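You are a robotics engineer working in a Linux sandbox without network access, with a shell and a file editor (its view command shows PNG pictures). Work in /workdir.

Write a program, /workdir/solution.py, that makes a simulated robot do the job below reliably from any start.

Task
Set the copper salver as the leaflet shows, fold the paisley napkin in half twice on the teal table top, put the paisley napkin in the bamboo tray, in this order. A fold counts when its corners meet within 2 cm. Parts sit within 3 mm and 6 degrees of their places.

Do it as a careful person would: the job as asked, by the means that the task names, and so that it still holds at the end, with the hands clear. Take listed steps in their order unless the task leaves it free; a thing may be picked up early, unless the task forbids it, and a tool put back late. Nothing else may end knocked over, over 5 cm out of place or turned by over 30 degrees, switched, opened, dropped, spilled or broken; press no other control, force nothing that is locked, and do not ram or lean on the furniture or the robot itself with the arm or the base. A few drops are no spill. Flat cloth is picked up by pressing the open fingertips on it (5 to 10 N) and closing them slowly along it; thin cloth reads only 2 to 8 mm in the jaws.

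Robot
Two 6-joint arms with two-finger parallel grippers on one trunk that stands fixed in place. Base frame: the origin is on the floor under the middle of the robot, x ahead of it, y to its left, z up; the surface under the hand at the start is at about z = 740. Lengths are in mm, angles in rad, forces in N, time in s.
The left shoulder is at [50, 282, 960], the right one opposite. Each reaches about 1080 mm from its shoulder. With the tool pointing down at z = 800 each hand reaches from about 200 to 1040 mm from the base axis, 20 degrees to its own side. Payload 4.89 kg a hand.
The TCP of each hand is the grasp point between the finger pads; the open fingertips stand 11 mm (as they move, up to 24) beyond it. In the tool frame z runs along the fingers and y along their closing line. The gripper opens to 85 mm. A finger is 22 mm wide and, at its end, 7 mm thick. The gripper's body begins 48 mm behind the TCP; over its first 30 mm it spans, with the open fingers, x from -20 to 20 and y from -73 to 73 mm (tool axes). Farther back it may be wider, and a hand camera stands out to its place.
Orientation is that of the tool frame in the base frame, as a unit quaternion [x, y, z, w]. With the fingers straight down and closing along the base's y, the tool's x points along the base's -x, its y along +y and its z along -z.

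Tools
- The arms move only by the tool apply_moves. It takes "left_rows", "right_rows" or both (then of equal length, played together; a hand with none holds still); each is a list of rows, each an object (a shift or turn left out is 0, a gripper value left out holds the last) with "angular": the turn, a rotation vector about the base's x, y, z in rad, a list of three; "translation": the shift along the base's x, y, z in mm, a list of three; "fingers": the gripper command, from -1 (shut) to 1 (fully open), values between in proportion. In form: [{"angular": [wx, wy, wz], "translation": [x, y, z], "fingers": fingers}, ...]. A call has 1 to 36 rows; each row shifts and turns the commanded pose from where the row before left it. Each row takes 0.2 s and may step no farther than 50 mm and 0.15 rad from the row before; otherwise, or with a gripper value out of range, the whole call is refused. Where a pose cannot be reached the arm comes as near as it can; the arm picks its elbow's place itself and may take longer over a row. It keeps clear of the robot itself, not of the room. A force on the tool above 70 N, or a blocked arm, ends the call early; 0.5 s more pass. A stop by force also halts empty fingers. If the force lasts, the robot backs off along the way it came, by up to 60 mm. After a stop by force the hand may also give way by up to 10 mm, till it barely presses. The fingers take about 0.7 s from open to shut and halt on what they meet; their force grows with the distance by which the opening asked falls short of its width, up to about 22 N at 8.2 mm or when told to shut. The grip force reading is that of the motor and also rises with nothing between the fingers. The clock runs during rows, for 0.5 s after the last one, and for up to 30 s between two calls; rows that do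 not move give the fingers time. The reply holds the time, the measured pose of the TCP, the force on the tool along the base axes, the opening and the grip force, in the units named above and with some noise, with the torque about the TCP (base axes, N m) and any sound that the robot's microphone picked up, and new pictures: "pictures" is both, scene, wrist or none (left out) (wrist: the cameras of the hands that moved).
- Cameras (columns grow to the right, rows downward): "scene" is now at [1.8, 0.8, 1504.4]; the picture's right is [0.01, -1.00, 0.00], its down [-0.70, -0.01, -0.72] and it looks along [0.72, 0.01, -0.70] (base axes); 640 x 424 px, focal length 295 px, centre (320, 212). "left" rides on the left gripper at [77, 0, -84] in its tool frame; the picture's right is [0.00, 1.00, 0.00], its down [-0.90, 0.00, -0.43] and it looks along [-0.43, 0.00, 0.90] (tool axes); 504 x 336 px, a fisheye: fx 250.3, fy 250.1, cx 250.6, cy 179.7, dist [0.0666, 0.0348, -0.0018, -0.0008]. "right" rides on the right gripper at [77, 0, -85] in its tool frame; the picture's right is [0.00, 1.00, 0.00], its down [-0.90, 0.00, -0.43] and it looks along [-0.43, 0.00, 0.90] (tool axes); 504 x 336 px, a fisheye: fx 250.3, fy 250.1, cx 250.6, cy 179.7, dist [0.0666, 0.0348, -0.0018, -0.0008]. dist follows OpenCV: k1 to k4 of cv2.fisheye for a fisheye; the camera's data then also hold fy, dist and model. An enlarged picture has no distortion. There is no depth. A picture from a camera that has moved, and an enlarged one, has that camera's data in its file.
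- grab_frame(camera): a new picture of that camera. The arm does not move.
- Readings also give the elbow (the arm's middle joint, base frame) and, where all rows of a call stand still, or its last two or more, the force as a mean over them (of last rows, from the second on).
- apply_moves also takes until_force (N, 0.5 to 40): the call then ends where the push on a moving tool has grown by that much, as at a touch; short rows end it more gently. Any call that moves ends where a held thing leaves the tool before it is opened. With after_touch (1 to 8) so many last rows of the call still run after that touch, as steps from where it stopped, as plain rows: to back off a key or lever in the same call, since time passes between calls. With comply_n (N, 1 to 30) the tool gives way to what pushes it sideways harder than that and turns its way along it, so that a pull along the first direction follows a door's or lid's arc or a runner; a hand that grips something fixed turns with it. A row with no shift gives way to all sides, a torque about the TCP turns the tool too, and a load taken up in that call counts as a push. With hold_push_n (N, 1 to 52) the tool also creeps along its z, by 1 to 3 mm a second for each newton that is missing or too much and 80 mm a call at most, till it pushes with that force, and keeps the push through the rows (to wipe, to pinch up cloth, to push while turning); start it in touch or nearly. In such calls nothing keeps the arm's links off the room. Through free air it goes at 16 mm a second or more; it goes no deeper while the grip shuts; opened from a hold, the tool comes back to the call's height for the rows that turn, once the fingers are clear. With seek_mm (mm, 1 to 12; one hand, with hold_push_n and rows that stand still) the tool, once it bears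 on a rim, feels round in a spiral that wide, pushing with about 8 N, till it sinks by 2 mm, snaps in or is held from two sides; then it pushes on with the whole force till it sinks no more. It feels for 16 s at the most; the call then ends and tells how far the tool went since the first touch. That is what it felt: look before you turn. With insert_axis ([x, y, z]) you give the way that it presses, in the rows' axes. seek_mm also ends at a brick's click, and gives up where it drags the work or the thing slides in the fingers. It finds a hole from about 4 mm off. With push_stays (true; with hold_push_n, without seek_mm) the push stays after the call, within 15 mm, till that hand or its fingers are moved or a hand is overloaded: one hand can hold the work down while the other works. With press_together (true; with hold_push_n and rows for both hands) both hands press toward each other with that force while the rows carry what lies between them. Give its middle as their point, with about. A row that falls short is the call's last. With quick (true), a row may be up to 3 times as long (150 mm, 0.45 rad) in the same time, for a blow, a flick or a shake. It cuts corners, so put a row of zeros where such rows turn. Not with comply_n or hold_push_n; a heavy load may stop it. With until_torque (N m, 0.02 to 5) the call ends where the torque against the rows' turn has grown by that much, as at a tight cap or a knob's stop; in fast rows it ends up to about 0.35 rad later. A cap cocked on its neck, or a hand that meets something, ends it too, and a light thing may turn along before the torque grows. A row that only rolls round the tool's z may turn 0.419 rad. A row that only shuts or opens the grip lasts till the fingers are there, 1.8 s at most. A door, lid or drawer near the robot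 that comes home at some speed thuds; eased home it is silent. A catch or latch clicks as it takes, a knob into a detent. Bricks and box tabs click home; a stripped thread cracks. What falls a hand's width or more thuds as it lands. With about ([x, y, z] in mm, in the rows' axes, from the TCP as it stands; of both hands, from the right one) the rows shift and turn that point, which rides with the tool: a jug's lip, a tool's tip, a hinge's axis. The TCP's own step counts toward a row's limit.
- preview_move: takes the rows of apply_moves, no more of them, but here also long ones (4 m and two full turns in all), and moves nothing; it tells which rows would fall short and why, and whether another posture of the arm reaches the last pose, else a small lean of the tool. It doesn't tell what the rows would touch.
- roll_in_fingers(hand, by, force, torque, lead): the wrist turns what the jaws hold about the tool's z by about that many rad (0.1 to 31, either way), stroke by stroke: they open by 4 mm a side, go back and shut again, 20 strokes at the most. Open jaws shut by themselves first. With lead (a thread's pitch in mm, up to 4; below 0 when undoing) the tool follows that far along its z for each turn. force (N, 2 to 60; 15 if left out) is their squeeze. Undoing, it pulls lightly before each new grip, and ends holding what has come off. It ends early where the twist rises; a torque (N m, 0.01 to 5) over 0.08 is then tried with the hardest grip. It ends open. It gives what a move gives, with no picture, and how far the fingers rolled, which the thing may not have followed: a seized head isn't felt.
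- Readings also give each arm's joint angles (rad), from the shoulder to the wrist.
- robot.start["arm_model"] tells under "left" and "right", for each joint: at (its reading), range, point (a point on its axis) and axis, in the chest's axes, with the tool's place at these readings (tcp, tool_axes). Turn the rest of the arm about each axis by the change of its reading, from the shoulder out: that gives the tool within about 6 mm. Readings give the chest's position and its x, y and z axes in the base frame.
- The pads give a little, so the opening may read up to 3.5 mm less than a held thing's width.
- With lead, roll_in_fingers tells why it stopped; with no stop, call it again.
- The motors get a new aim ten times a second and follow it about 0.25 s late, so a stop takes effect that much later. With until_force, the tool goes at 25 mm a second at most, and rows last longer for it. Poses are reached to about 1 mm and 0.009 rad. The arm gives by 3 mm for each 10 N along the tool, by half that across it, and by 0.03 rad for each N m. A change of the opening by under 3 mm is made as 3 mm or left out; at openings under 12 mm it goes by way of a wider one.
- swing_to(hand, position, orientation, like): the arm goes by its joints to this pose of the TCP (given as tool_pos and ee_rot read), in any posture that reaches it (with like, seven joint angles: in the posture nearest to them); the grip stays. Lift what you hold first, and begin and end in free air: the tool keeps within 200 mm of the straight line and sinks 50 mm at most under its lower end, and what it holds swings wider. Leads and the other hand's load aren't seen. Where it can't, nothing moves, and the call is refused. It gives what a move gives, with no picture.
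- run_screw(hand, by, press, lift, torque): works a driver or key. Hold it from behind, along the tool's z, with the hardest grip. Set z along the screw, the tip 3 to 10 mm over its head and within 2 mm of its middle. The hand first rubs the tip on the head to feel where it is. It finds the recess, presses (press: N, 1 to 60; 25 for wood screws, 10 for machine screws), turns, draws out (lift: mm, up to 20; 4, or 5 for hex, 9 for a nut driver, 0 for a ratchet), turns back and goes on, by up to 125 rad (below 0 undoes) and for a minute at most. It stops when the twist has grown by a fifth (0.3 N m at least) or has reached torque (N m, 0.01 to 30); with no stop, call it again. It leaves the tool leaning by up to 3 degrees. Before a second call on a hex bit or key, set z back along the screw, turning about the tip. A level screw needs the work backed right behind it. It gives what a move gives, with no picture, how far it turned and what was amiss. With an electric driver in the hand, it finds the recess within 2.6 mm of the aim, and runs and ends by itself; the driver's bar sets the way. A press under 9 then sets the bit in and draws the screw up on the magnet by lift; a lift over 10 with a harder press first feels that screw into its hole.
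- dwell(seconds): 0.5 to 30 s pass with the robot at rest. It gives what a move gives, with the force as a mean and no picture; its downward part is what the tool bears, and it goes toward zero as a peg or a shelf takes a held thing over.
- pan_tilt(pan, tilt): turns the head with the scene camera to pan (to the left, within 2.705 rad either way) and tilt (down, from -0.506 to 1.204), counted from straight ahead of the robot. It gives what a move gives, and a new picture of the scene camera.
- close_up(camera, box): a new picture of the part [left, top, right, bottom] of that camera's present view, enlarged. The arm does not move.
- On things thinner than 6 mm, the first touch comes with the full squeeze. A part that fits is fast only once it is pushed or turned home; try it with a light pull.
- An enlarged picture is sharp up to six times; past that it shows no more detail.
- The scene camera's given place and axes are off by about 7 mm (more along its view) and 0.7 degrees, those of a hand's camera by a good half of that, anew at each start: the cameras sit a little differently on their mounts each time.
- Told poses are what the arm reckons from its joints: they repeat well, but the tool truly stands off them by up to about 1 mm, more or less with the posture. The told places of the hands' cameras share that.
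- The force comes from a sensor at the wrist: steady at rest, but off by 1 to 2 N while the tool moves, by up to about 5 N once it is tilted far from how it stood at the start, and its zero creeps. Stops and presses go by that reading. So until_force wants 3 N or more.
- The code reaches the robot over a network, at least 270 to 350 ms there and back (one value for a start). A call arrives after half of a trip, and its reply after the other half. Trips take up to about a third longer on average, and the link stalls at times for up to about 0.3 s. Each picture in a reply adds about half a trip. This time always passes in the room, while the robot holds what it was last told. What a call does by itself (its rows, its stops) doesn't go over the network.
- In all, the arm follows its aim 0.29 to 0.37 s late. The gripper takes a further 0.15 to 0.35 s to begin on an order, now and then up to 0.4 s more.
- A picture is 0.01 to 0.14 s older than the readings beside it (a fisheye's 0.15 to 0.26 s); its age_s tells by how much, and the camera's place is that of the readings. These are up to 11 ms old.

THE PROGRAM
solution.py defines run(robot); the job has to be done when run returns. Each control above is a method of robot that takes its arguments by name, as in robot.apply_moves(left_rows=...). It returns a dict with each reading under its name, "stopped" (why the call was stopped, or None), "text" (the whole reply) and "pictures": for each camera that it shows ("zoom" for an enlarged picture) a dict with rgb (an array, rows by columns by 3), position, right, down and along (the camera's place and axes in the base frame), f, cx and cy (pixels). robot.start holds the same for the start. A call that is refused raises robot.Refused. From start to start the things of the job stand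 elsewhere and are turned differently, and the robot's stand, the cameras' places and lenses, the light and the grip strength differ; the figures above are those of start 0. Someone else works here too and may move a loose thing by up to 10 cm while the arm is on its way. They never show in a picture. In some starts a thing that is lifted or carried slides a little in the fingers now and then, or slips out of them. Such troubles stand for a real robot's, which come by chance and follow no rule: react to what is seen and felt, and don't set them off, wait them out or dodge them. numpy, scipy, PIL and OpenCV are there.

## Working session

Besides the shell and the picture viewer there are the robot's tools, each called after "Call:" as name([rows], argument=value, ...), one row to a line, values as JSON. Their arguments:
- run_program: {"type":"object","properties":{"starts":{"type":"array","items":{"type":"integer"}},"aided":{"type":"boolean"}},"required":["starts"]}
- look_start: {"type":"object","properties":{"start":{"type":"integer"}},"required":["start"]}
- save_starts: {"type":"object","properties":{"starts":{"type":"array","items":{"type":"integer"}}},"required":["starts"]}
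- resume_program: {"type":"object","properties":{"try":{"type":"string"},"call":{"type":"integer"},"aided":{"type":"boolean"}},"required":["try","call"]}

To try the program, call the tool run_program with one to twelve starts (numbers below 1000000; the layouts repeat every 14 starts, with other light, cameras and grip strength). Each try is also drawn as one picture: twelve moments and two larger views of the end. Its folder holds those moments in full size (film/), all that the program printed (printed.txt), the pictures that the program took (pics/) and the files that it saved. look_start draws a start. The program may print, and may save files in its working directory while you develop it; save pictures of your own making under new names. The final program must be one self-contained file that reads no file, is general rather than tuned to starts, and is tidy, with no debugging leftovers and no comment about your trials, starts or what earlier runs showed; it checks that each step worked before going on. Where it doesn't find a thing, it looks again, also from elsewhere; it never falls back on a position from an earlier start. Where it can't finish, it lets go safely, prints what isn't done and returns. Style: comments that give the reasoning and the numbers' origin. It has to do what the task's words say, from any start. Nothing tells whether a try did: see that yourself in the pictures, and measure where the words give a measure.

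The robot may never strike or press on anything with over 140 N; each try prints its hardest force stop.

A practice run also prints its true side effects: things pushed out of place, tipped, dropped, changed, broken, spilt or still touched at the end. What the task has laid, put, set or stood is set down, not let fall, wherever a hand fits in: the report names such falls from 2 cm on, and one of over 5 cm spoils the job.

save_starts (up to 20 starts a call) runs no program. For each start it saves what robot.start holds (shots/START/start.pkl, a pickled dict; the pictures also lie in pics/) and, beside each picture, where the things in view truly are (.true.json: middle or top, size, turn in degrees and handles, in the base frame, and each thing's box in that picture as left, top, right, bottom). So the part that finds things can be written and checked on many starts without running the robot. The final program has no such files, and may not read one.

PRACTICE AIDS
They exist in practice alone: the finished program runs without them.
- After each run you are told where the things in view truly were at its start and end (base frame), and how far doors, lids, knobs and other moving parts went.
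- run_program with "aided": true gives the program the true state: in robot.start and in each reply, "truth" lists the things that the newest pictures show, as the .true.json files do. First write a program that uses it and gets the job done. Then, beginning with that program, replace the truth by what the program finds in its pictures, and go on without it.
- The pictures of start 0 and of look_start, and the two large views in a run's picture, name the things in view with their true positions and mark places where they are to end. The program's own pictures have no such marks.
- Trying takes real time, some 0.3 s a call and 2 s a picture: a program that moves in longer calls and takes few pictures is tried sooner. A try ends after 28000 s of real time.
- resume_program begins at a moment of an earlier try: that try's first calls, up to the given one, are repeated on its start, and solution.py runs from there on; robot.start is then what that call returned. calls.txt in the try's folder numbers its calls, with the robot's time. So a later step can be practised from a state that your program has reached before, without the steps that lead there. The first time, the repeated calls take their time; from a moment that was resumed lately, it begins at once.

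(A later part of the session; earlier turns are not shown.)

```bash
cd /workdir; cat src/f_cloth.py
```

```text
# ---------------------------------------------------------------- the napkin: what it looks like

FLAT, HALF = 341.0, 168.0       # the napkin's side, and what a fold with its round crease leaves of it
BORDER = 19.0                   # from the hem to the blue band of the print
TRAY, TRAY_RIM, TRAY_FLOOR = 245.0, 28.0, 5.0       # the tray's side, and its heights over the table
CORNERS = np.array([[-1, 1], [-1, -1], [1, -1], [1, 1]])    # near left, near right, far right, far left


def rectangle(middle, size, yaw=0.0):
    return middle + (CORNERS * np.array(size) / 2) @ level_turn(yaw).T


def extent(corners):
    """A four-cornered outline's length from near to far, and its width."""
    return length(CORNERS.T @ corners) / 2


def is_spread(corners):
    return bool(extent(corners).min() > (FLAT + HALF) / 2)


def facing(corners):
    """An outline's yaw, as the mean over its four sides."""
    ahead, left = CORNERS.T @ corners
    return float(bearing(ahead + [left[1], -left[0]]))


def within(corners, places, margin=0.0):
    """Which places lie in a rectangular outline, widened by the margin."""
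    local = (places[..., :2] - corners.mean(0)) @ level_turn(facing(corners))
    return (abs(local) < extent(corners) / 2 + margin).all(-1)


def is_bamboo(rgb, limit=-0.085):
    """In light or shade, bamboo is more yellow than red; the napkin's red print is the reverse."""
    return blueness(rgb) < np.minimum(limit, -redness(rgb))


def patch_with_most(mask, marks):
    """The connected part of a mask that holds most of the marks; none if that is under 80."""
    labels, _ = ndimage.label(mask)
    votes = np.bincount(labels[marks & mask], minlength=1)
    return (labels == votes.argmax()) & (votes.max() >= 80)


def cloth_points(view, grid, tray):
    """The points of a 1 mm grid that the napkin covers, and those of the blue band on its top layer.

    The napkin is the pale patch with blue on it. Glare takes half of the colour out of the teal,
    so pale is what lies less than 40 % of the way from the napkin's own cream to the teal. Where
    the tray is, the same goes for the way to the bamboo's yellow.
    """
    rgb = view.sample(grid)
    cloth = band = np.zeros(grid.shape[:2], bool)
    if is_teal(rgb).any():
        table = np.median(rgb[is_teal(rgb)], 0)
        lit = rgb.max(-1) > 0.55 * table[1]         # unlike the black fingers
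        blue = ndimage.binary_opening((blueness(rgb) > blueness(table) + 0.055) & (redness(rgb) > -0.4) & lit)
        band = blue & patch_with_most(ndimage.binary_dilation(blue, iterations=6), blue)    # 12 mm bridges its dots
    if band.any():
        cream = ground_colour(rgb[ndimage.binary_dilation(band, iterations=5)])
        pale = (redness(rgb) > 0.6 * redness(cream) + 0.4 * redness(table)) & lit
        wood = is_bamboo(rgb) & within(tray, grid, 25)
        if wood.any():
            limit = 0.6 * blueness(cream) + 0.4 * np.median(blueness(rgb[wood]))
            pale &= ~(is_bamboo(rgb, limit) & within(tray, grid, 25))
        cloth = patch_with_most(ndimage.binary_opening(ndimage.binary_closing(blue | pale, iterations=3), iterations=2), band)
    return grid[cloth][:, :2], grid[band][:, :2]


def outermost(points, direction):
    return points[np.argsort(points @ direction)[-3:]].mean(0)


def outline_of(points, like, near, far):
    """The four corners of a patch, in the order that fits an earlier outline best. It was sought
    between two values of x; a side that is cut off there gets the length that it had before."""
    yaw = np.radians(cv2.minAreaRect(points.astype(np.float32))[2])
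    corners = np.array([outermost(points, way) for way in CORNERS @ level_turn(yaw).T])
    corners = min((np.roll(corners, count, 0) for count in range(4)),
                  key=lambda one: abs(extent(one) - extent(like)).sum() + 60 * abs(wrapped(facing(one) - facing(like))))
    for end, other in ((0, 3), (3, 0), (1, 2), (2, 1)):
        side = unit(corners[end] - corners[other])
        if (corners[end, 0] < near + 6 and side[0] < -0.7) or (corners[end, 0] > far - 6 and side[0] > 0.7):
            corners[end] = corners[other] + side * length(like[end] - like[other])
    return corners


# ---------------------------------------------------------------- the napkin: handling it

CLOTH = "right"             # the hand on the tray's side
OVERHANG = 24.0             # the cloth is stiff enough to stand out so far; at 35 mm it hangs down
GAP = 4.0                   # between the fingertips and the table's brink as they take the overhang
TILT = np.radians(60)       # of the tool from the vertical as they do; more is out of the wrist's range
APART = 132.0               # the least distance at which the two hands can work side by side


def tip_pose(side, tip, tilt, yaw=0.0):
    """The pose that has the shut fingertips at a place, pointing down and ahead by the tilt.
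    The jaws close over and under the cloth, and the camera is out of the way to that side."""
    rotation = turn([0, 0, yaw]) @ turn([0, -tilt, 0]) @ pointing_down(-SIDE[side] * np.pi / 2)
    return tip - fingertip(0) * rotation[:, 2], rotation


class Napkin:
    """Folds the napkin and lays it in the tray.

    A pinch from above leaves a ruck that spoils a fold. So an edge is slid a little over the
    table's brink, taken by its faces, and laid over like a page, the rest staying on the table.
    """

    def __init__(self, rig, table, salver, middle, tray):
        self.rig, self.brink, self.salver = rig, table.near, salver
        self.corners = rectangle(middle, (FLAT, FLAT))      # the outlines as last seen
        self.tray = rectangle(tray, (TRAY, TRAY))

    # -- where things are

    def watch(self, corners, spare):
        """Bring the camera over an outline. Turned to the right, it has a wide view along x that
        is free of the fingers from 10 degrees right of the vertical to 36 degrees left of it."""
        low, high = corners.min(0) - spare, corners.max(0) + spare
        height = max(260, (high[1] - low[1]) / 0.9)
        rotation = pointing_down(np.pi / 2)
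        place = at(low + [100, 0.19 * height], TABLE + height) - rotation @ CAMERA
        self.rig.travel({CLOTH: (within_reach(CLOTH, place, rotation), rotation), "left": parked("left")}, width=OPEN)

    def measure_brink(self):
        """The x of the table's near edge, from straight above, where its front face is hidden."""
        for aside, span in ((0, 70), (-200, 150)):
            middle = np.array([self.brink, self.corners[:, 1].mean() + aside])
            self.watch(rectangle(middle, (110, 110)), 35)
            grid = level_grid(middle - [span, 60], middle + [span, 170], TABLE, 0.5)
            profile = np.median(redness(self.rig.look(CLOTH).sample(grid)), 1)
            teal = profile < np.median(profile[:20]) - 0.08
            if teal.sum() > 8 and np.median(profile[:20]) > -0.08:
                self.brink = float(grid[teal.argmax(), 0, 0])
                return
        raise Trouble("the table's edge was not seen")

    def measure_tray(self):
        for spare in (35, 35, 110, 35):
            self.watch(self.tray, spare)
            before = self.tray.mean(0)
            grid = level_grid(before - 300, before + 300, TABLE + TRAY_RIM, 3)
            score, middle, yaw = best_rectangle(is_bamboo(self.rig.look(CLOTH).sample(grid)), grid, (TRAY, TRAY), 25)
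            if score > 0.3:
                self.tray = rectangle(middle, (TRAY, TRAY), yaw)
            if score > 0.55 and length(middle - before) < 30:
                return
        raise Trouble("the tray was not found")

    def measure(self, expected):
        """Find the napkin's outline, which should be about the expected one; returns the points
        of its blue band. The floor is as pale as the napkin, and so is the leaflet, which may
        touch it as it lies at first; so the search keeps between the two."""
        near, far = self.brink + 3, self.brink + (FLAT - 6 if is_spread(expected) else 600)
        self.corners = expected
        for spare in (35, 35, 110, 35):
            self.watch(self.corners, spare)
            before = self.corners.mean(0)
            view = self.rig.look_closely(CLOTH, at(before, TABLE), extent(expected).max() * 0.6 + 2 * spare - 30)
            grid = level_grid((near, before[1] - 330), (far, before[1] + 330), TABLE + 2)
            points, band = cloth_points(view, grid, self.tray)
            if len(points):
                self.corners = outline_of(points, expected, near, far)
                if length(self.corners.mean(0) - before) < 25 and abs(extent(self.corners) - extent(expected)).max() < 30:
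                    return band
        raise Trouble("the napkin was not found in the shape that it should have")

    def far_corner(self, hand, expected, height):
        """While a hand holds the near edge up, its camera sees the far corner on its side.
        The reckoning is good to 1 cm, so what seems to lie much further off is something else."""
        view = self.rig.look_closely(hand, at(expected, TABLE), 80)
        points, _ = cloth_points(view, level_grid(expected - 70, expected + 70, TABLE + height), self.tray)
        corner = outermost(points, [1, SIDE[hand]]) if len(points) else expected
        return corner if length(corner - expected) < 30 else expected

    def lane(self, wanted, right, left):
        """The y nearest to the wanted one that leaves so much room to the tray and to the salver."""
        low = self.tray[:, 1].max() + right
        high = rectangle(self.salver.middle, 2 * SALVER_HALF, self.salver.yaw)[:, 1].min() - left
        return float(np.clip(wanted, low, high)) if low < high else (low + high) / 2

    def squared(self, near, y):
        """The outline as it would lie square to the table, with its near edge at that x. The napkin
        is cut a degree askew; spread out, its edges matter, as both corners must overhang alike."""
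        corners = self.corners - self.corners.mean(0)
        yaw = bearing(corners[3] - corners[2]) - np.pi / 2 if is_spread(corners) else facing(corners)
        corners = corners @ level_turn(yaw)
        return corners + [near - corners[:2, 0].mean(), y]

    # -- sliding

    def drag(self, aim, beyond=0):
        """Slide the napkin under pressing fingertips till its outline is the aim, and look.

        It clings to itself more than to the table, so folded layers go together under one open
        hand. Spread out it would wrinkle, so both hands draw it, near its sides. They press so
        many mm beyond their usual spots.
        """
        rig, corners = self.rig, self.corners
        yaw, middle = facing(corners), corners.mean(0)
        swing, way = wrapped(facing(aim) - yaw), aim.mean(0) - middle
        if is_spread(corners):
            inset = beyond + (OVERHANG + 25 if way[0] < 5 else FLAT / 2)
            spots = {hand: (corner + level_turn(yaw) @ [inset, -25 * SIDE[hand]], yaw - SIDE[hand] * np.pi / 2)
                     for hand, corner in zip(SIDE, corners)}
            width, push = 0, 6
        else:
            spots, width, push = {CLOTH: (middle + [beyond, 0], -swing / 2)}, OPEN, 8
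        # The push is taken up at 16 mm a second, so the fingertips start only 8 mm up.
        height = TABLE + TRAY_FLOOR * within(self.tray, middle) + fingertip(width) + 8
        rig.travel({hand: (at(spot, height), pointing_down(own)) for hand, (spot, own) in spots.items()}, width=width)
        shares = np.linspace(0, 1, 3 + int(max(length(way) / 8, abs(swing) / 0.07)))
        rows = {}
        for hand, (spot, _) in spots.items():
            track = [share * way + level_turn(share * swing) @ (spot - middle) for share in shares]
            rows[hand] = [{"translation": [*step, 0], "angular": [0, 0, swing * shares[1]]}
                          for step in np.diff(track, axis=0).tolist()] + [STILL]
        rig.play({hand: [STILL] * 5 for hand in spots}, hold_push_n=push)
        place, rotation = rig.place(CLOTH)[:2], rig.rotation(CLOTH)
        rig.play(rows, hold_push_n=push)
        # Even if that was stopped, the napkin has gone as far as the hand has.
        expected = rig.place(CLOTH)[:2] + (corners - place) @ (rig.rotation(CLOTH) @ rotation.T)[:2, :2].T
        self.withdraw(spots, [45 * UP])
        return self.measure(expected)

    def withdraw(self, hands, offsets):
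        ways = {hand: [(self.rig.place(hand) + offset, None) for offset in offsets] for hand in hands}
        with suppress(Lost):        # cloth that clung to the fingers has dropped off, as it should
            self.rig.move(ways, step=10, strict=False)

    def turn_left(self, quarters, y):
        """Turn the folded napkin so that another side faces the robot, all of it on the table."""
        self.corners = np.roll(self.corners, quarters, 0)
        self.drag(self.squared(self.brink + 12, y))

    def slide_to_brink(self, y, overhang):
        """A push of a few mm is lost in the cloth's give, so too much overhang is taken well back.
        Fingertips that slid over the cloth would do so again, so each try presses another spot."""
        for beyond in (0, 8, 16, 4, 12, 20, 0):
            miss = self.squared(self.brink - overhang, y) - self.corners
            if abs(miss[:2, 0].mean()) < 4 and abs(miss[:2, 0]).max() < 6 and abs(miss[:2, 1].mean()) < 15 \
                    and abs(miss[3, 1] - miss[0, 1]) < 12:
                return
            self.drag(self.squared(self.brink - (5 if miss[:2, 0].mean() > 4 else overhang), y), beyond)
        raise Trouble("the napkin does not slide to the table's edge")

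    # -- lifting

    def holds(self, hand):
        """Empty jaws shut to under 0.9 mm; one layer of the cloth reads 1.5 mm or more."""
        return 1.1 < self.rig.width(hand) < 25

    def take_edge(self, y, overhang, grips, width):
        """Slide the napkin to the brink at that y and shut the jaws over and under its overhang.
        From its outline, grips gives each hand's camera side and y. Returns the fingertips' places."""
        rig = self.rig
        for _ in range(3):
            self.slide_to_brink(y, overhang)
            tips = {hand: (side, np.array([self.brink - GAP, own, TABLE - 1]))
                    for hand, (side, own) in grips(self.corners).items()}
            ways = {hand: [tip_pose(side, tip + [-30, 0, 90], TILT / 2), tip_pose(side, tip - [40, 0, 0], TILT)]
                    for hand, (side, tip) in tips.items()}
            rig.travel({hand: way[0] for hand, way in ways.items()}, width=width)
            rig.move({hand: way[1:] for hand, way in ways.items()}, step=30)
            rig.move({hand: [tip_pose(side, tip, TILT)] for hand, (side, tip) in tips.items()}, step=10)
            rig.jaws(tips, 0)
            if all(map(self.holds, tips)):
                return {hand: tip for hand, (_, tip) in tips.items()}
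            print("Again: the jaws missed the napkin's edge")
            rig.jaws(tips, width)
            rig.move({hand: way[::-1] for hand, way in ways.items()}, step=15, strict=False)
            self.measure(self.corners)
        raise Trouble("the napkin's edge was not caught")

    def let_go(self, hands, ahead):
        """Open, and wipe the hem that stands in the jaws down in the direction ahead; a wide stroke
        of the fingers would ruck the top layer. If a step was cut short with the cloth held up or
        at the brink, it is first laid on the table, far enough in not to slide off."""
        rig = self.rig
        places = {hand: rig.place(hand) for hand in hands if self.holds(hand)}
        if any(place[2] > TABLE + 60 or place[0] < self.brink + 10 for place in places.values()):
            rig.move({hand: [(at(place, max(place[2], TABLE + 60)), None),
                             (np.array([max(place[0], self.brink + 130), place[1], TABLE + 60]), None)]
                      for hand, place in places.items()}, step=15, strict=False)
        rig.jaws(hands, min(map(rig.width, hands)) + 12)
        self.withdraw(hands, [at(35 * ahead, 10), at(35 * ahead, 60)])

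    def attempt(self, hands, ahead, action):
        """Do something with the cloth in the jaws and let go. If it is cut short, as by a slip,
        it is begun anew, provided that the napkin has fallen back into the shape that it had."""
        for last in (False, False, True):
            try:
                try:
                    return action()
                finally:
                    self.let_go(hands, ahead)
            except Trouble as trouble:
                if last:
                    raise
                print(f"Again: {trouble}")
                self.measure(self.corners)

    def lay_over(self, y):
        """Lay the near edge on the far one, with the napkin's middle at that y. Returns the far
        corners, as they were seen before the top layer hid them."""
        first = is_spread(self.corners)
        inset = 16 if first else 22         # a finger is 22 mm wide; the strip's two hems may differ by 6 mm

        def grips(corners):
            left = corners[0, 1] - inset
            return {"left": ("left", left), "right": ("right", min(corners[1, 1] + inset, left - APART))}

        def follow(places, marks):
            """Marks are the fingertips' offsets from their places, and the share of the tilt left."""
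            self.rig.move({hand: [tip_pose(hand, places[hand] + mark[:3], mark[3] * TILT) for mark in marks]
                           for hand in SIDE}, step=15, strict=False)

        # The strip's lower layer stands out 4 mm further than is seen from above.
        tips = self.take_edge(y, OVERHANG, grips, 55) if first else self.take_edge(y, OVERHANG - 4, grips, 65)
        held, far = dict(zip(SIDE, self.corners)), dict(zip(SIDE, self.corners[::-1]))
        # Up and a little back: that draws the far edge 106 mm nearer, into easy reach, and leaves
        # the lifted half taut. The strip's far corner on the right is its crease, 12 mm high.
        follow(tips, np.array([(-10, 0, 25, 0.85), (-28, 0, 70, 0.6), (-47, 0, 125, 0.45), (23, 0, 150, 0.3)]))
        far = {hand: self.far_corner(hand, far[hand] - [106, 0], 2 if first or hand == "left" else 12) for hand in SIDE}
        # Then over and down, aiming short by the cloth in the jaws. The cloth hangs straight, so
        # a slope of 45 degrees lays it without slack; the hands stop 24 mm up, too high to crumple
        # it. They keep their distance; of the strip's corners, the left ones are the napkin's own.
        # As measured, one layer runs straighter to the jaws than two do and so needs them further
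        # ahead, and the left corners curl a little inwards.
        further, curl = (20, 3) if first else (10, 3)
        aside = np.mean([far[hand][1] - held[hand][1] for hand in (SIDE if first else ["left"])]) + curl
        ends = {hand: np.array([far[hand][0] - (tip[0] - held[hand][0]) + further, tip[1], TABLE])
                for hand, tip in tips.items()}
        follow(ends, np.array([(-160, 0.2 * aside, 135, 0.15), (-103, 0.7 * aside, 100, 0),
                               (-60, aside, 60, 0), (-26, aside, 24, 0)]))
        return far

    def check_corner(self, band, index, under):
        """The blue band tells where the top layer's corner is. It must lie on the corner under it,
        as that was last seen, and no layer may stand out from it either."""
        outward = level_turn(facing(self.corners)) @ CORNERS[index]
        top = outermost(band, outward) + BORDER * outward
        apart = max(length(top - under), length(top - self.corners[index]))
        if apart > 20 + 5:      # the task's 2 cm, and this measurement's error
            raise Trouble(f"the napkin's corners lie {apart:.0f} mm apart")

    def fold(self, y):
        first = is_spread(self.corners)
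        far = self.attempt(SIDE, heading(0.0), lambda: self.lay_over(y))
        band = self.measure(np.array([far["left"] - [HALF, 0], far["right"] - [HALF, 0], far["right"], far["left"]]))
        self.check_corner(band, 3, far["left"])
        if first:
            self.check_corner(band, 2, far["right"])

    def fold_once(self):
        self.measure_brink()
        self.measure_tray()
        self.measure(self.corners)
        # The strip's corners will sweep 20 mm past its ends as it is turned.
        self.fold(self.lane(self.corners[:, 1].mean(), FLAT / 2 + 45, FLAT / 2 + 45))

    def fold_again(self):
        y = self.lane(self.corners[:, 1].mean(), FLAT / 2 + 45, FLAT / 2 + 45)
        self.turn_left(1, y)
        # Near the robot's middle both arms reach; each camera stands out 100 mm to the side.
        self.fold(self.lane(np.clip(y, -120, -20), HALF / 2 + 100, HALF / 2 + 100))

    def carry(self, y):
        """Draw the napkin into the tray; returns the outline that it should then have.

        It is held just by its four corners, so that they cannot part. Lifted, its layers would
        curl under, so it stays low: it swings round behind the hand and trails over the tray's
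        near left corner, where its edges cross the rims lengthwise and cannot catch.
        """
        inset = 30          # the corners may lie 12 mm apart, and half a finger is 11 mm
        tip = self.take_edge(y, OVERHANG + 3, lambda corners: {CLOTH: ("left", corners[1, 1] + inset)}, 75)[CLOTH]
        straight = bearing(tip[:2] - self.tray.mean(0))
        trailing = np.clip(facing(self.tray) + 0.75 * np.pi, straight - 0.2, straight + 0.3)
        yaw = trailing - np.pi / 4
        end = self.tray.mean(0) - level_turn(yaw) @ (HALF / 2 - np.array([40, inset]))     # the hem falls 40 mm on
        marks = [(tip + [-10, 0, 25], 0.9, 0), (tip + [5, -60, 42], 0.7, 0.25)]
        marks += [(at(end + share * length(end - tip[:2]) * heading(trailing), TABLE + z), tilt, turned)
                  for share, z, tilt, turned in ((0.55, 58, 0.5, 0.75), (0.08, 55, 0.3, 1), (0, TRAY_FLOOR + 18, 0, 1))]
        poses = [tip_pose("left", place, tilt * TILT, turned * yaw) for place, tilt, turned in marks]
        self.rig.move({CLOTH: [(within_reach(CLOTH, *pose), pose[1]) for pose in poses]}, step=15, strict=False)
        return rectangle(self.tray.mean(0), extent(self.corners), yaw)

    def lay_in_tray(self):
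        self.measure_tray()
        for quarters in (2, 0, 0, 0):       # the second fold left the four corners on the far left
            middle, yaw = self.tray.mean(0), facing(self.tray)
            if within(self.tray, self.corners.mean(0), -45):
                band = self.drag(rectangle(middle, extent(self.corners), yaw + np.pi / 2))
            else:
                # Its corner is to start on the tray's diagonal, but 200 mm or more from the rim, for it
                # takes so long to swing round. Being turned, it sweeps 40 mm past its sides.
                aside = max((middle[0] - self.brink) * np.tan(np.pi / 4 - yaw), TRAY / 2 + 200)
                y = self.lane(middle[1] + aside + 55, HALF / 2 + 55, HALF / 2 + 55)
                self.turn_left(quarters, y)
                band = self.measure(self.attempt([CLOTH], heading(yaw - np.pi / 2), lambda: self.carry(y)))
            self.measure_tray()
            if within(self.tray, self.corners, -5).all():       # the wall is 5 mm thick
                return self.check_corner(band, 1, self.corners[1])
            print("Again: the napkin does not lie wholly in the tray")
        raise Trouble("the napkin does not lie wholly in the tray")
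```

```bash
cd /workdir; for d in runs/052_*; do echo $d; grep -h "^   check" $d/dbg.txt | tr '\n' ';'; echo; done; cat dev/x8.py; cat dev/g7.py; tail -15 runs/052_start117/dbg.txt | cut -c1-250
```

```text
runs/052_start106
   check 3 [-4,-2] [-2,-3];   check 2 [-11,6] [-11,5];   check 3 [2,0] [-5,1];   check 1 [-1,9] [-1,9];
runs/052_start107
   check 3 [6,2] [-1,-2];   check 2 [-4,5] [-4,5];   check 3 [-1,-1] [-8,-7];   check 1 [-6,11] [-6,11];
runs/052_start108
   check 3 [2,-1] [0,-3];   check 2 [-5,6] [-5,5];   check 3 [-12,0] [-14,-4];   check 1 [-8,16] [-8,16];
runs/052_start109
   check 3 [4,0] [0,-1];   check 2 [-6,4] [-5,4];   check 3 [-7,3] [-9,-4];   check 1 [-1,16] [-1,16];
runs/052_start110
   check 3 [2,-1] [-1,-2];   check 2 [-7,4] [-8,2];   check 3 [-9,0] [-8,-8];   check 1 [-1,15] [-1,15];
runs/052_start111
   check 3 [0,1] [-2,-3];   check 2 [-4,6] [-5,6];   check 3 [-3,2] [-11,-2];   check 1 [-1,16] [-1,16];
runs/052_start113
   check 3 [3,-2] [0,-2];   check 2 [-6,4] [-6,4];   check 3 [-5,0] [-8,-7];   check 1 [-7,13] [-7,13];
runs/052_start114
   check 3 [1,0] [-2,-2];   check 2 [-9,3] [-10,2];   check 3 [-2,-2] [-8,-5];   check 1 [-2,12] [-2,12];
runs/052_start115
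   check 3 [5,0] [-1,-3];   check 2 [-2,4] [-4,3];   check 3 [-10,-1] [-9,-7];   check 1 [-6,16] [-6,16];
runs/052_start116
   check 3 [8,-1] [-1,-2];   check 2 [-5,4] [-6,4];   check 3 [-1,0] [-9,-7];   check 1 [-4,14] [-4,14];
runs/052_start117
   check 3 [2,0] [-1,-2];   check 2 [-6,5] [-7,5];   check 3 [-8,-1] [-7,-6];
runs/052_start119
   check 3 [1,1] [-1,-2];   check 2 [-8,5] [-9,3];   check 3 [-9,3] [-10,-6];   check 1 [-4,15] [-4,15];
spy_method(TeaSet,'examine',lambda s,r,k,g:D(TRUTH['n'],'examine',k.name,I(g),None if r is None else (I(r.place),int(np.degrees(r.tilt)))))
def _cc(s,r,band,i,u):
    o=level_turn(facing(s.corners))@CORNERS[i]; top=outermost(band,o)+BORDER*o; D('   check',i,I(top-u),I(top-s.corners[i]))
spy_method(Napkin,'check_corner',_cc)
# usage: g7.py RUN.. : last napkin measurement with its mask
exec(open('/workdir/dev/rp.py').read())
import sys
ims=[]
for run in sys.argv[1:]:
    L=log(run); e=[e for e in L if e['tag'].endswith('measure')][-1]; v=view(e)
    t=thing(e,'guest basket')
    if t: c=np.array(t['top'][:2]); yaw=np.radians((t['yaw']+45)%90-45)
    else:
        e2=[e for e in L if e['tag'].endswith('measure_tray')][-1]; c=np.array(eval([l for l in open('/workdir/runs/%s/dbg.txt'%run) if l.startswith('tray')][-1].split()[1]),float)
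        g=level_grid(c-300,c+300,TABLE+TRAY_RIM,3); _,c,yaw=best_rectangle(is_bamboo(view(e2).sample(g)),g,(TRAY,TRAY),25)
    g=level_grid(np.round(c)-170,np.round(c)+170,742); P,B=cloth_points(v,g,rectangle(c,(TRAY,TRAY),yaw))
    im=v.sample(g).astype(np.uint8); m=np.zeros(g.shape[:2],np.uint8); k=np.round(P-g[0,0,:2]).astype(int); m[k[:,0],k[:,1]]=1
    im[(m>0)&~ndimage.binary_erosion(m)]=(255,0,255); im=im[::-1,::-1].copy(); cv2.putText(im,run[-9:],(3,14),0,.5,(0,0,0),1); ims.append(im)
sheet(ims,min(len(ims),5))
269 seen [[21,15],[17,-150],[365,-170],[359,-5]]
275 seen [[-20,9],[-16,-156],[332,-163],[319,3]]
279 scoop [1.9, 1.9]
281 far l [211,1] exp [-2,-2] 1.9
282 far r [214,-163] exp [-12,0] 1.9
287 seen [[38,0],[62,-170],[232,-158],[210,6]]
   top [203,0] [221,-181]
   check 3 [-8,-1] [-7,-6]
tray [782,-417]
296 seen [[17,54],[17,-115],[189,-126],[191,53]]
302 seen [[-27,53],[-24,-123],[148,-130],[147,49]]
306 scoop [3.7]
312 seen [[118,-508],[269,-509],[281,-319],[103,-325]]
tray [782,-417]
PRINT Stopped, as the napkin's corners lie 30 mm apart. Not done: put it in the tray.
```

```bash
cd /workdir; python3 dev/g7.py 052_start117; ls runs/052_start117; cat runs/052_start117/printed.txt
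```

```text
calls.txt
dbg.txt
film
film.png
log.pkl
pics
printed.txt
solution.py
Again: the lid is no longer where it was seen
Stopped, as the napkin's corners lie 30 mm apart. Not done: put it in the tray.
```

View /workdir/m0.png

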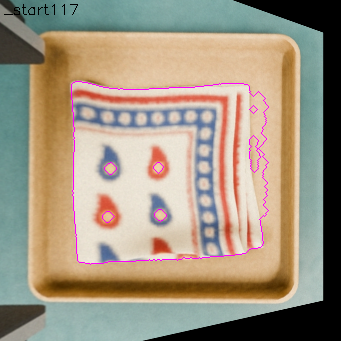

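```bash
cd /workdir; cat dev/rp.py; cat src/a_head.py; cat src/z_run.py
```

```text
# offline helpers for logs of the real program
import pickle,numpy as np,cv2,glob,time,os
for f in sorted(glob.glob('/workdir/src/*.py')): exec(open(f).read())
np.set_printoptions(precision=2,suppress=True,linewidth=200)
def thing(e,name):
    for t in e['truth'] or []:
        if t['name']==name: return t
def log(run):
    L=pickle.load(open('/workdir/runs/%s/log.pkl'%os.path.basename(run),'rb'))
    for cam in ('left','right'):      # older logs have no gains
        es=[e for e in L if e['cam']==cam]; c=[e for e in es if 'calibrate' in e['tag']]
        if c and 'gains' not in c[0]:
            mid=np.array(thing(c[0],'paisley napkin')['own_corners']).mean(0)[:2]+[-75,70*SIDE[cam]]
            cr=ground_colour(View(c[0]['pic']).sample(level_grid(mid-50,mid+50,TABLE)))
            for e in es: e['gains']=CREAM*cr[1]/cr
    return L
def entry(L,n): return [e for e in L if e['n']==n][0]
def rot(e,hand): return Rotation.from_quat(e['state'][hand+'_ee_rot']).as_matrix()
def view(e):
    if e['cam']=='scene': return View(e['pic'])
    return View(e['pic'],rot(e,e['cam']),e['err']).recoloured(np.clip(e['pic']['rgb']*e['gains'],0,255).astype(np.float32))
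def sheet(ims,cols,name='m0.png'):
    h=max(i.shape[0] for i in ims); w=max(i.shape[1] for i in ims)
    ims=[np.pad(np.clip(i,0,255).astype(np.uint8)[...,::-1],((0,h-i.shape[0]),(0,w-i.shape[1]),(0,0))) for i in ims]; ims+=[ims[0]*0]*(-len(ims)%cols)
    cv2.imwrite('/workdir/'+name,np.vstack([np.hstack(ims[i:i+cols]) for i in range(0,len(ims),cols)]))
import json
def pic(run,n):
    f=glob.glob('/workdir/runs/%s/pics/%03d_*.png'%(run,n))[0]; d=json.load(open(f[:-3]+'json')); d['rgb']=cv2.imread(f)[...,::-1].copy(); return d
"""Set the tea salver, fold the napkin twice and put it in the tray.

Lengths are in mm and angles in rad, in the robot's base frame, unless said otherwise.
"""
import copy
from collections import Counter
from contextlib import suppress
from dataclasses import dataclass
from itertools import combinations

import cv2
import numpy as np
from scipy import ndimage
from scipy.optimize import least_squares
from scipy.spatial.transform import Rotation

TABLE = 740.0                       # height of the table top
UP = np.array([0.0, 0.0, 1.0])


class Trouble(Exception):
    """A step did not come off; the text says what was seen or felt."""


class Lost(Trouble):
    """What was in the fingers has left them."""


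# ---------------------------------------------------------------- geometry

def turn(vector):
    """Rotation matrix (or matrices) of a rotation vector."""
    return Rotation.from_rotvec(vector).as_matrix()


def level_turn(angle):
    return turn([0, 0, angle])[:2, :2]


def turn_between(first, second):
    """Rotation vector that takes one orientation into another."""
    return Rotation.from_matrix(second @ first.T).as_rotvec()


def pointing_down(yaw=0.0, lean=0.0):
    """Tool orientation. At yaw 0 the jaws close along y and the camera is on the robot's
    side; a lean turns the fingertips away from the camera, about the closing line."""
    return turn([0, 0, yaw]) @ turn([0, -lean, 0]) @ np.diag([-1.0, 1.0, -1.0])


def lean_of(axis):
    """Rotation vector of the least turn that takes the vertical into this axis."""
    normal = np.cross(UP, axis)
    return normal / (length(normal) + 1e-12) * np.arctan2(length(normal), axis[2])


def leaning(axis):
    return turn(lean_of(axis))


def heading(angle):
    return np.stack([np.cos(angle), np.sin(angle)], -1)


def bearing(vector):
    return np.arctan2(vector[..., 1], vector[..., 0])


def wrapped(angle):
    return (angle + np.pi) % (2 * np.pi) - np.pi


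def length(vector):
    return np.linalg.norm(vector, axis=-1)


def unit(vector):
    return vector / length(vector)[..., None]


def at(place, height):
    return np.array([place[0], place[1], height], float)


def steps(half, step):
    """Evenly spaced values from -half to half, with zero among them."""
    count = int(round(half / step))
    return np.arange(-count, count + 1) * step


def lattice(*axes):
    return np.stack(np.meshgrid(*axes, indexing="ij"), -1).reshape(-1, len(axes))



# ---------------------------------------------------------------- the job

@dataclass
class Table:
    near: float         # x of the edge towards the robot
    left: float         # y of the edge on the robot's left


def layout_in(view):
    """The table, the salver and the middles of the napkin and the tray, to a few cm."""
    grid = level_grid((400, -1100), (1400, 1000), TABLE, 4)
    rgb = view.sample(grid)
    teal = ndimage.binary_opening(is_teal(rgb), iterations=2)
    top = patch_with_most(teal, teal)
    if not top.any():
        raise Trouble("the teal table was not seen")
    hull = cv2.convexHull(np.argwhere(top)[:, ::-1].astype(np.int32))
    top = cv2.fillConvexPoly(np.zeros(top.shape, np.uint8), hull, 1) > 0
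    # The table's front face, 30 mm of teal under the edge, looks like 22 mm more of the top.
    table = Table(np.percentile(grid[top][:, 0], 0.5) + 22, np.percentile(grid[top][:, 1], 99.7))
    score, middle, yaw = best_rectangle(is_copper(rgb) & top, grid, 2 * SALVER_HALF)
    if score < 0.3:
        raise Trouble("the salver was not seen")
    grey = np.log(rgb.mean(-1) + 20)
    busy = ndimage.uniform_filter(abs(grey - ndimage.uniform_filter(grey, 3)), 3) > 0.03
    score, napkin, _ = best_rectangle(busy & top & ~teal, grid, (FLAT, FLAT), 60)
    if score < 0.2:
        raise Trouble("the napkin was not seen")
    score, tray, _ = best_rectangle(top & ~teal & (grid[..., 1] < napkin[1] - FLAT / 2), grid, (TRAY, TRAY))
    if score < 0.3:
        raise Trouble("the tray was not seen")
    return table, Salver(middle, yaw), napkin, tray


def get_ready(rig, hand):
    """Look over the table with the head and calibrate a hand's camera; returns the layout.
    Each new attempt turns the head another way and uses another part of the napkin's print."""
    for pan, tilt, spot in ((0, 0.75, (-75, 70)), (0.15, 0.6, (-75, 30)), (-0.15, 0.9, (-30, 70))):
        rig.park()
        try:
            layout = layout_in(View(rig.robot.pan_tilt(pan=pan, tilt=tilt)["pictures"]["scene"]))
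            rig.calibrate(hand, layout[2] + np.array(spot) * [1, SIDE[hand]])
            return layout
        except Trouble as trouble:
            problem = trouble
            print(f"Again: {problem}")
    raise problem


def run(robot):
    rig = Rig(robot)
    to_do = ["set the salver", "fold the napkin in half", "fold it in half again", "put it in the tray"]
    try:
        table, salver, _, _ = get_ready(rig, TEA)
        tea = TeaSet(rig, table, salver)
        tea.set_all()
        to_do.pop(0)
        table, _, middle, tray = get_ready(rig, CLOTH)
        napkin = Napkin(rig, table, tea.salver, middle, tray)
        for step in (napkin.fold_once, napkin.fold_again, napkin.lay_in_tray):
            step()
            to_do.pop(0)
        print("Done: the salver is set and the napkin lies folded twice in the tray.")
    except Trouble as trouble:
        print(f"Stopped, as {trouble}. Not done: {'; '.join(to_do)}.")
    try:
        rig.park()
    except Trouble as trouble:
        print(f"The hands could not be drawn back, as {trouble}.")
```

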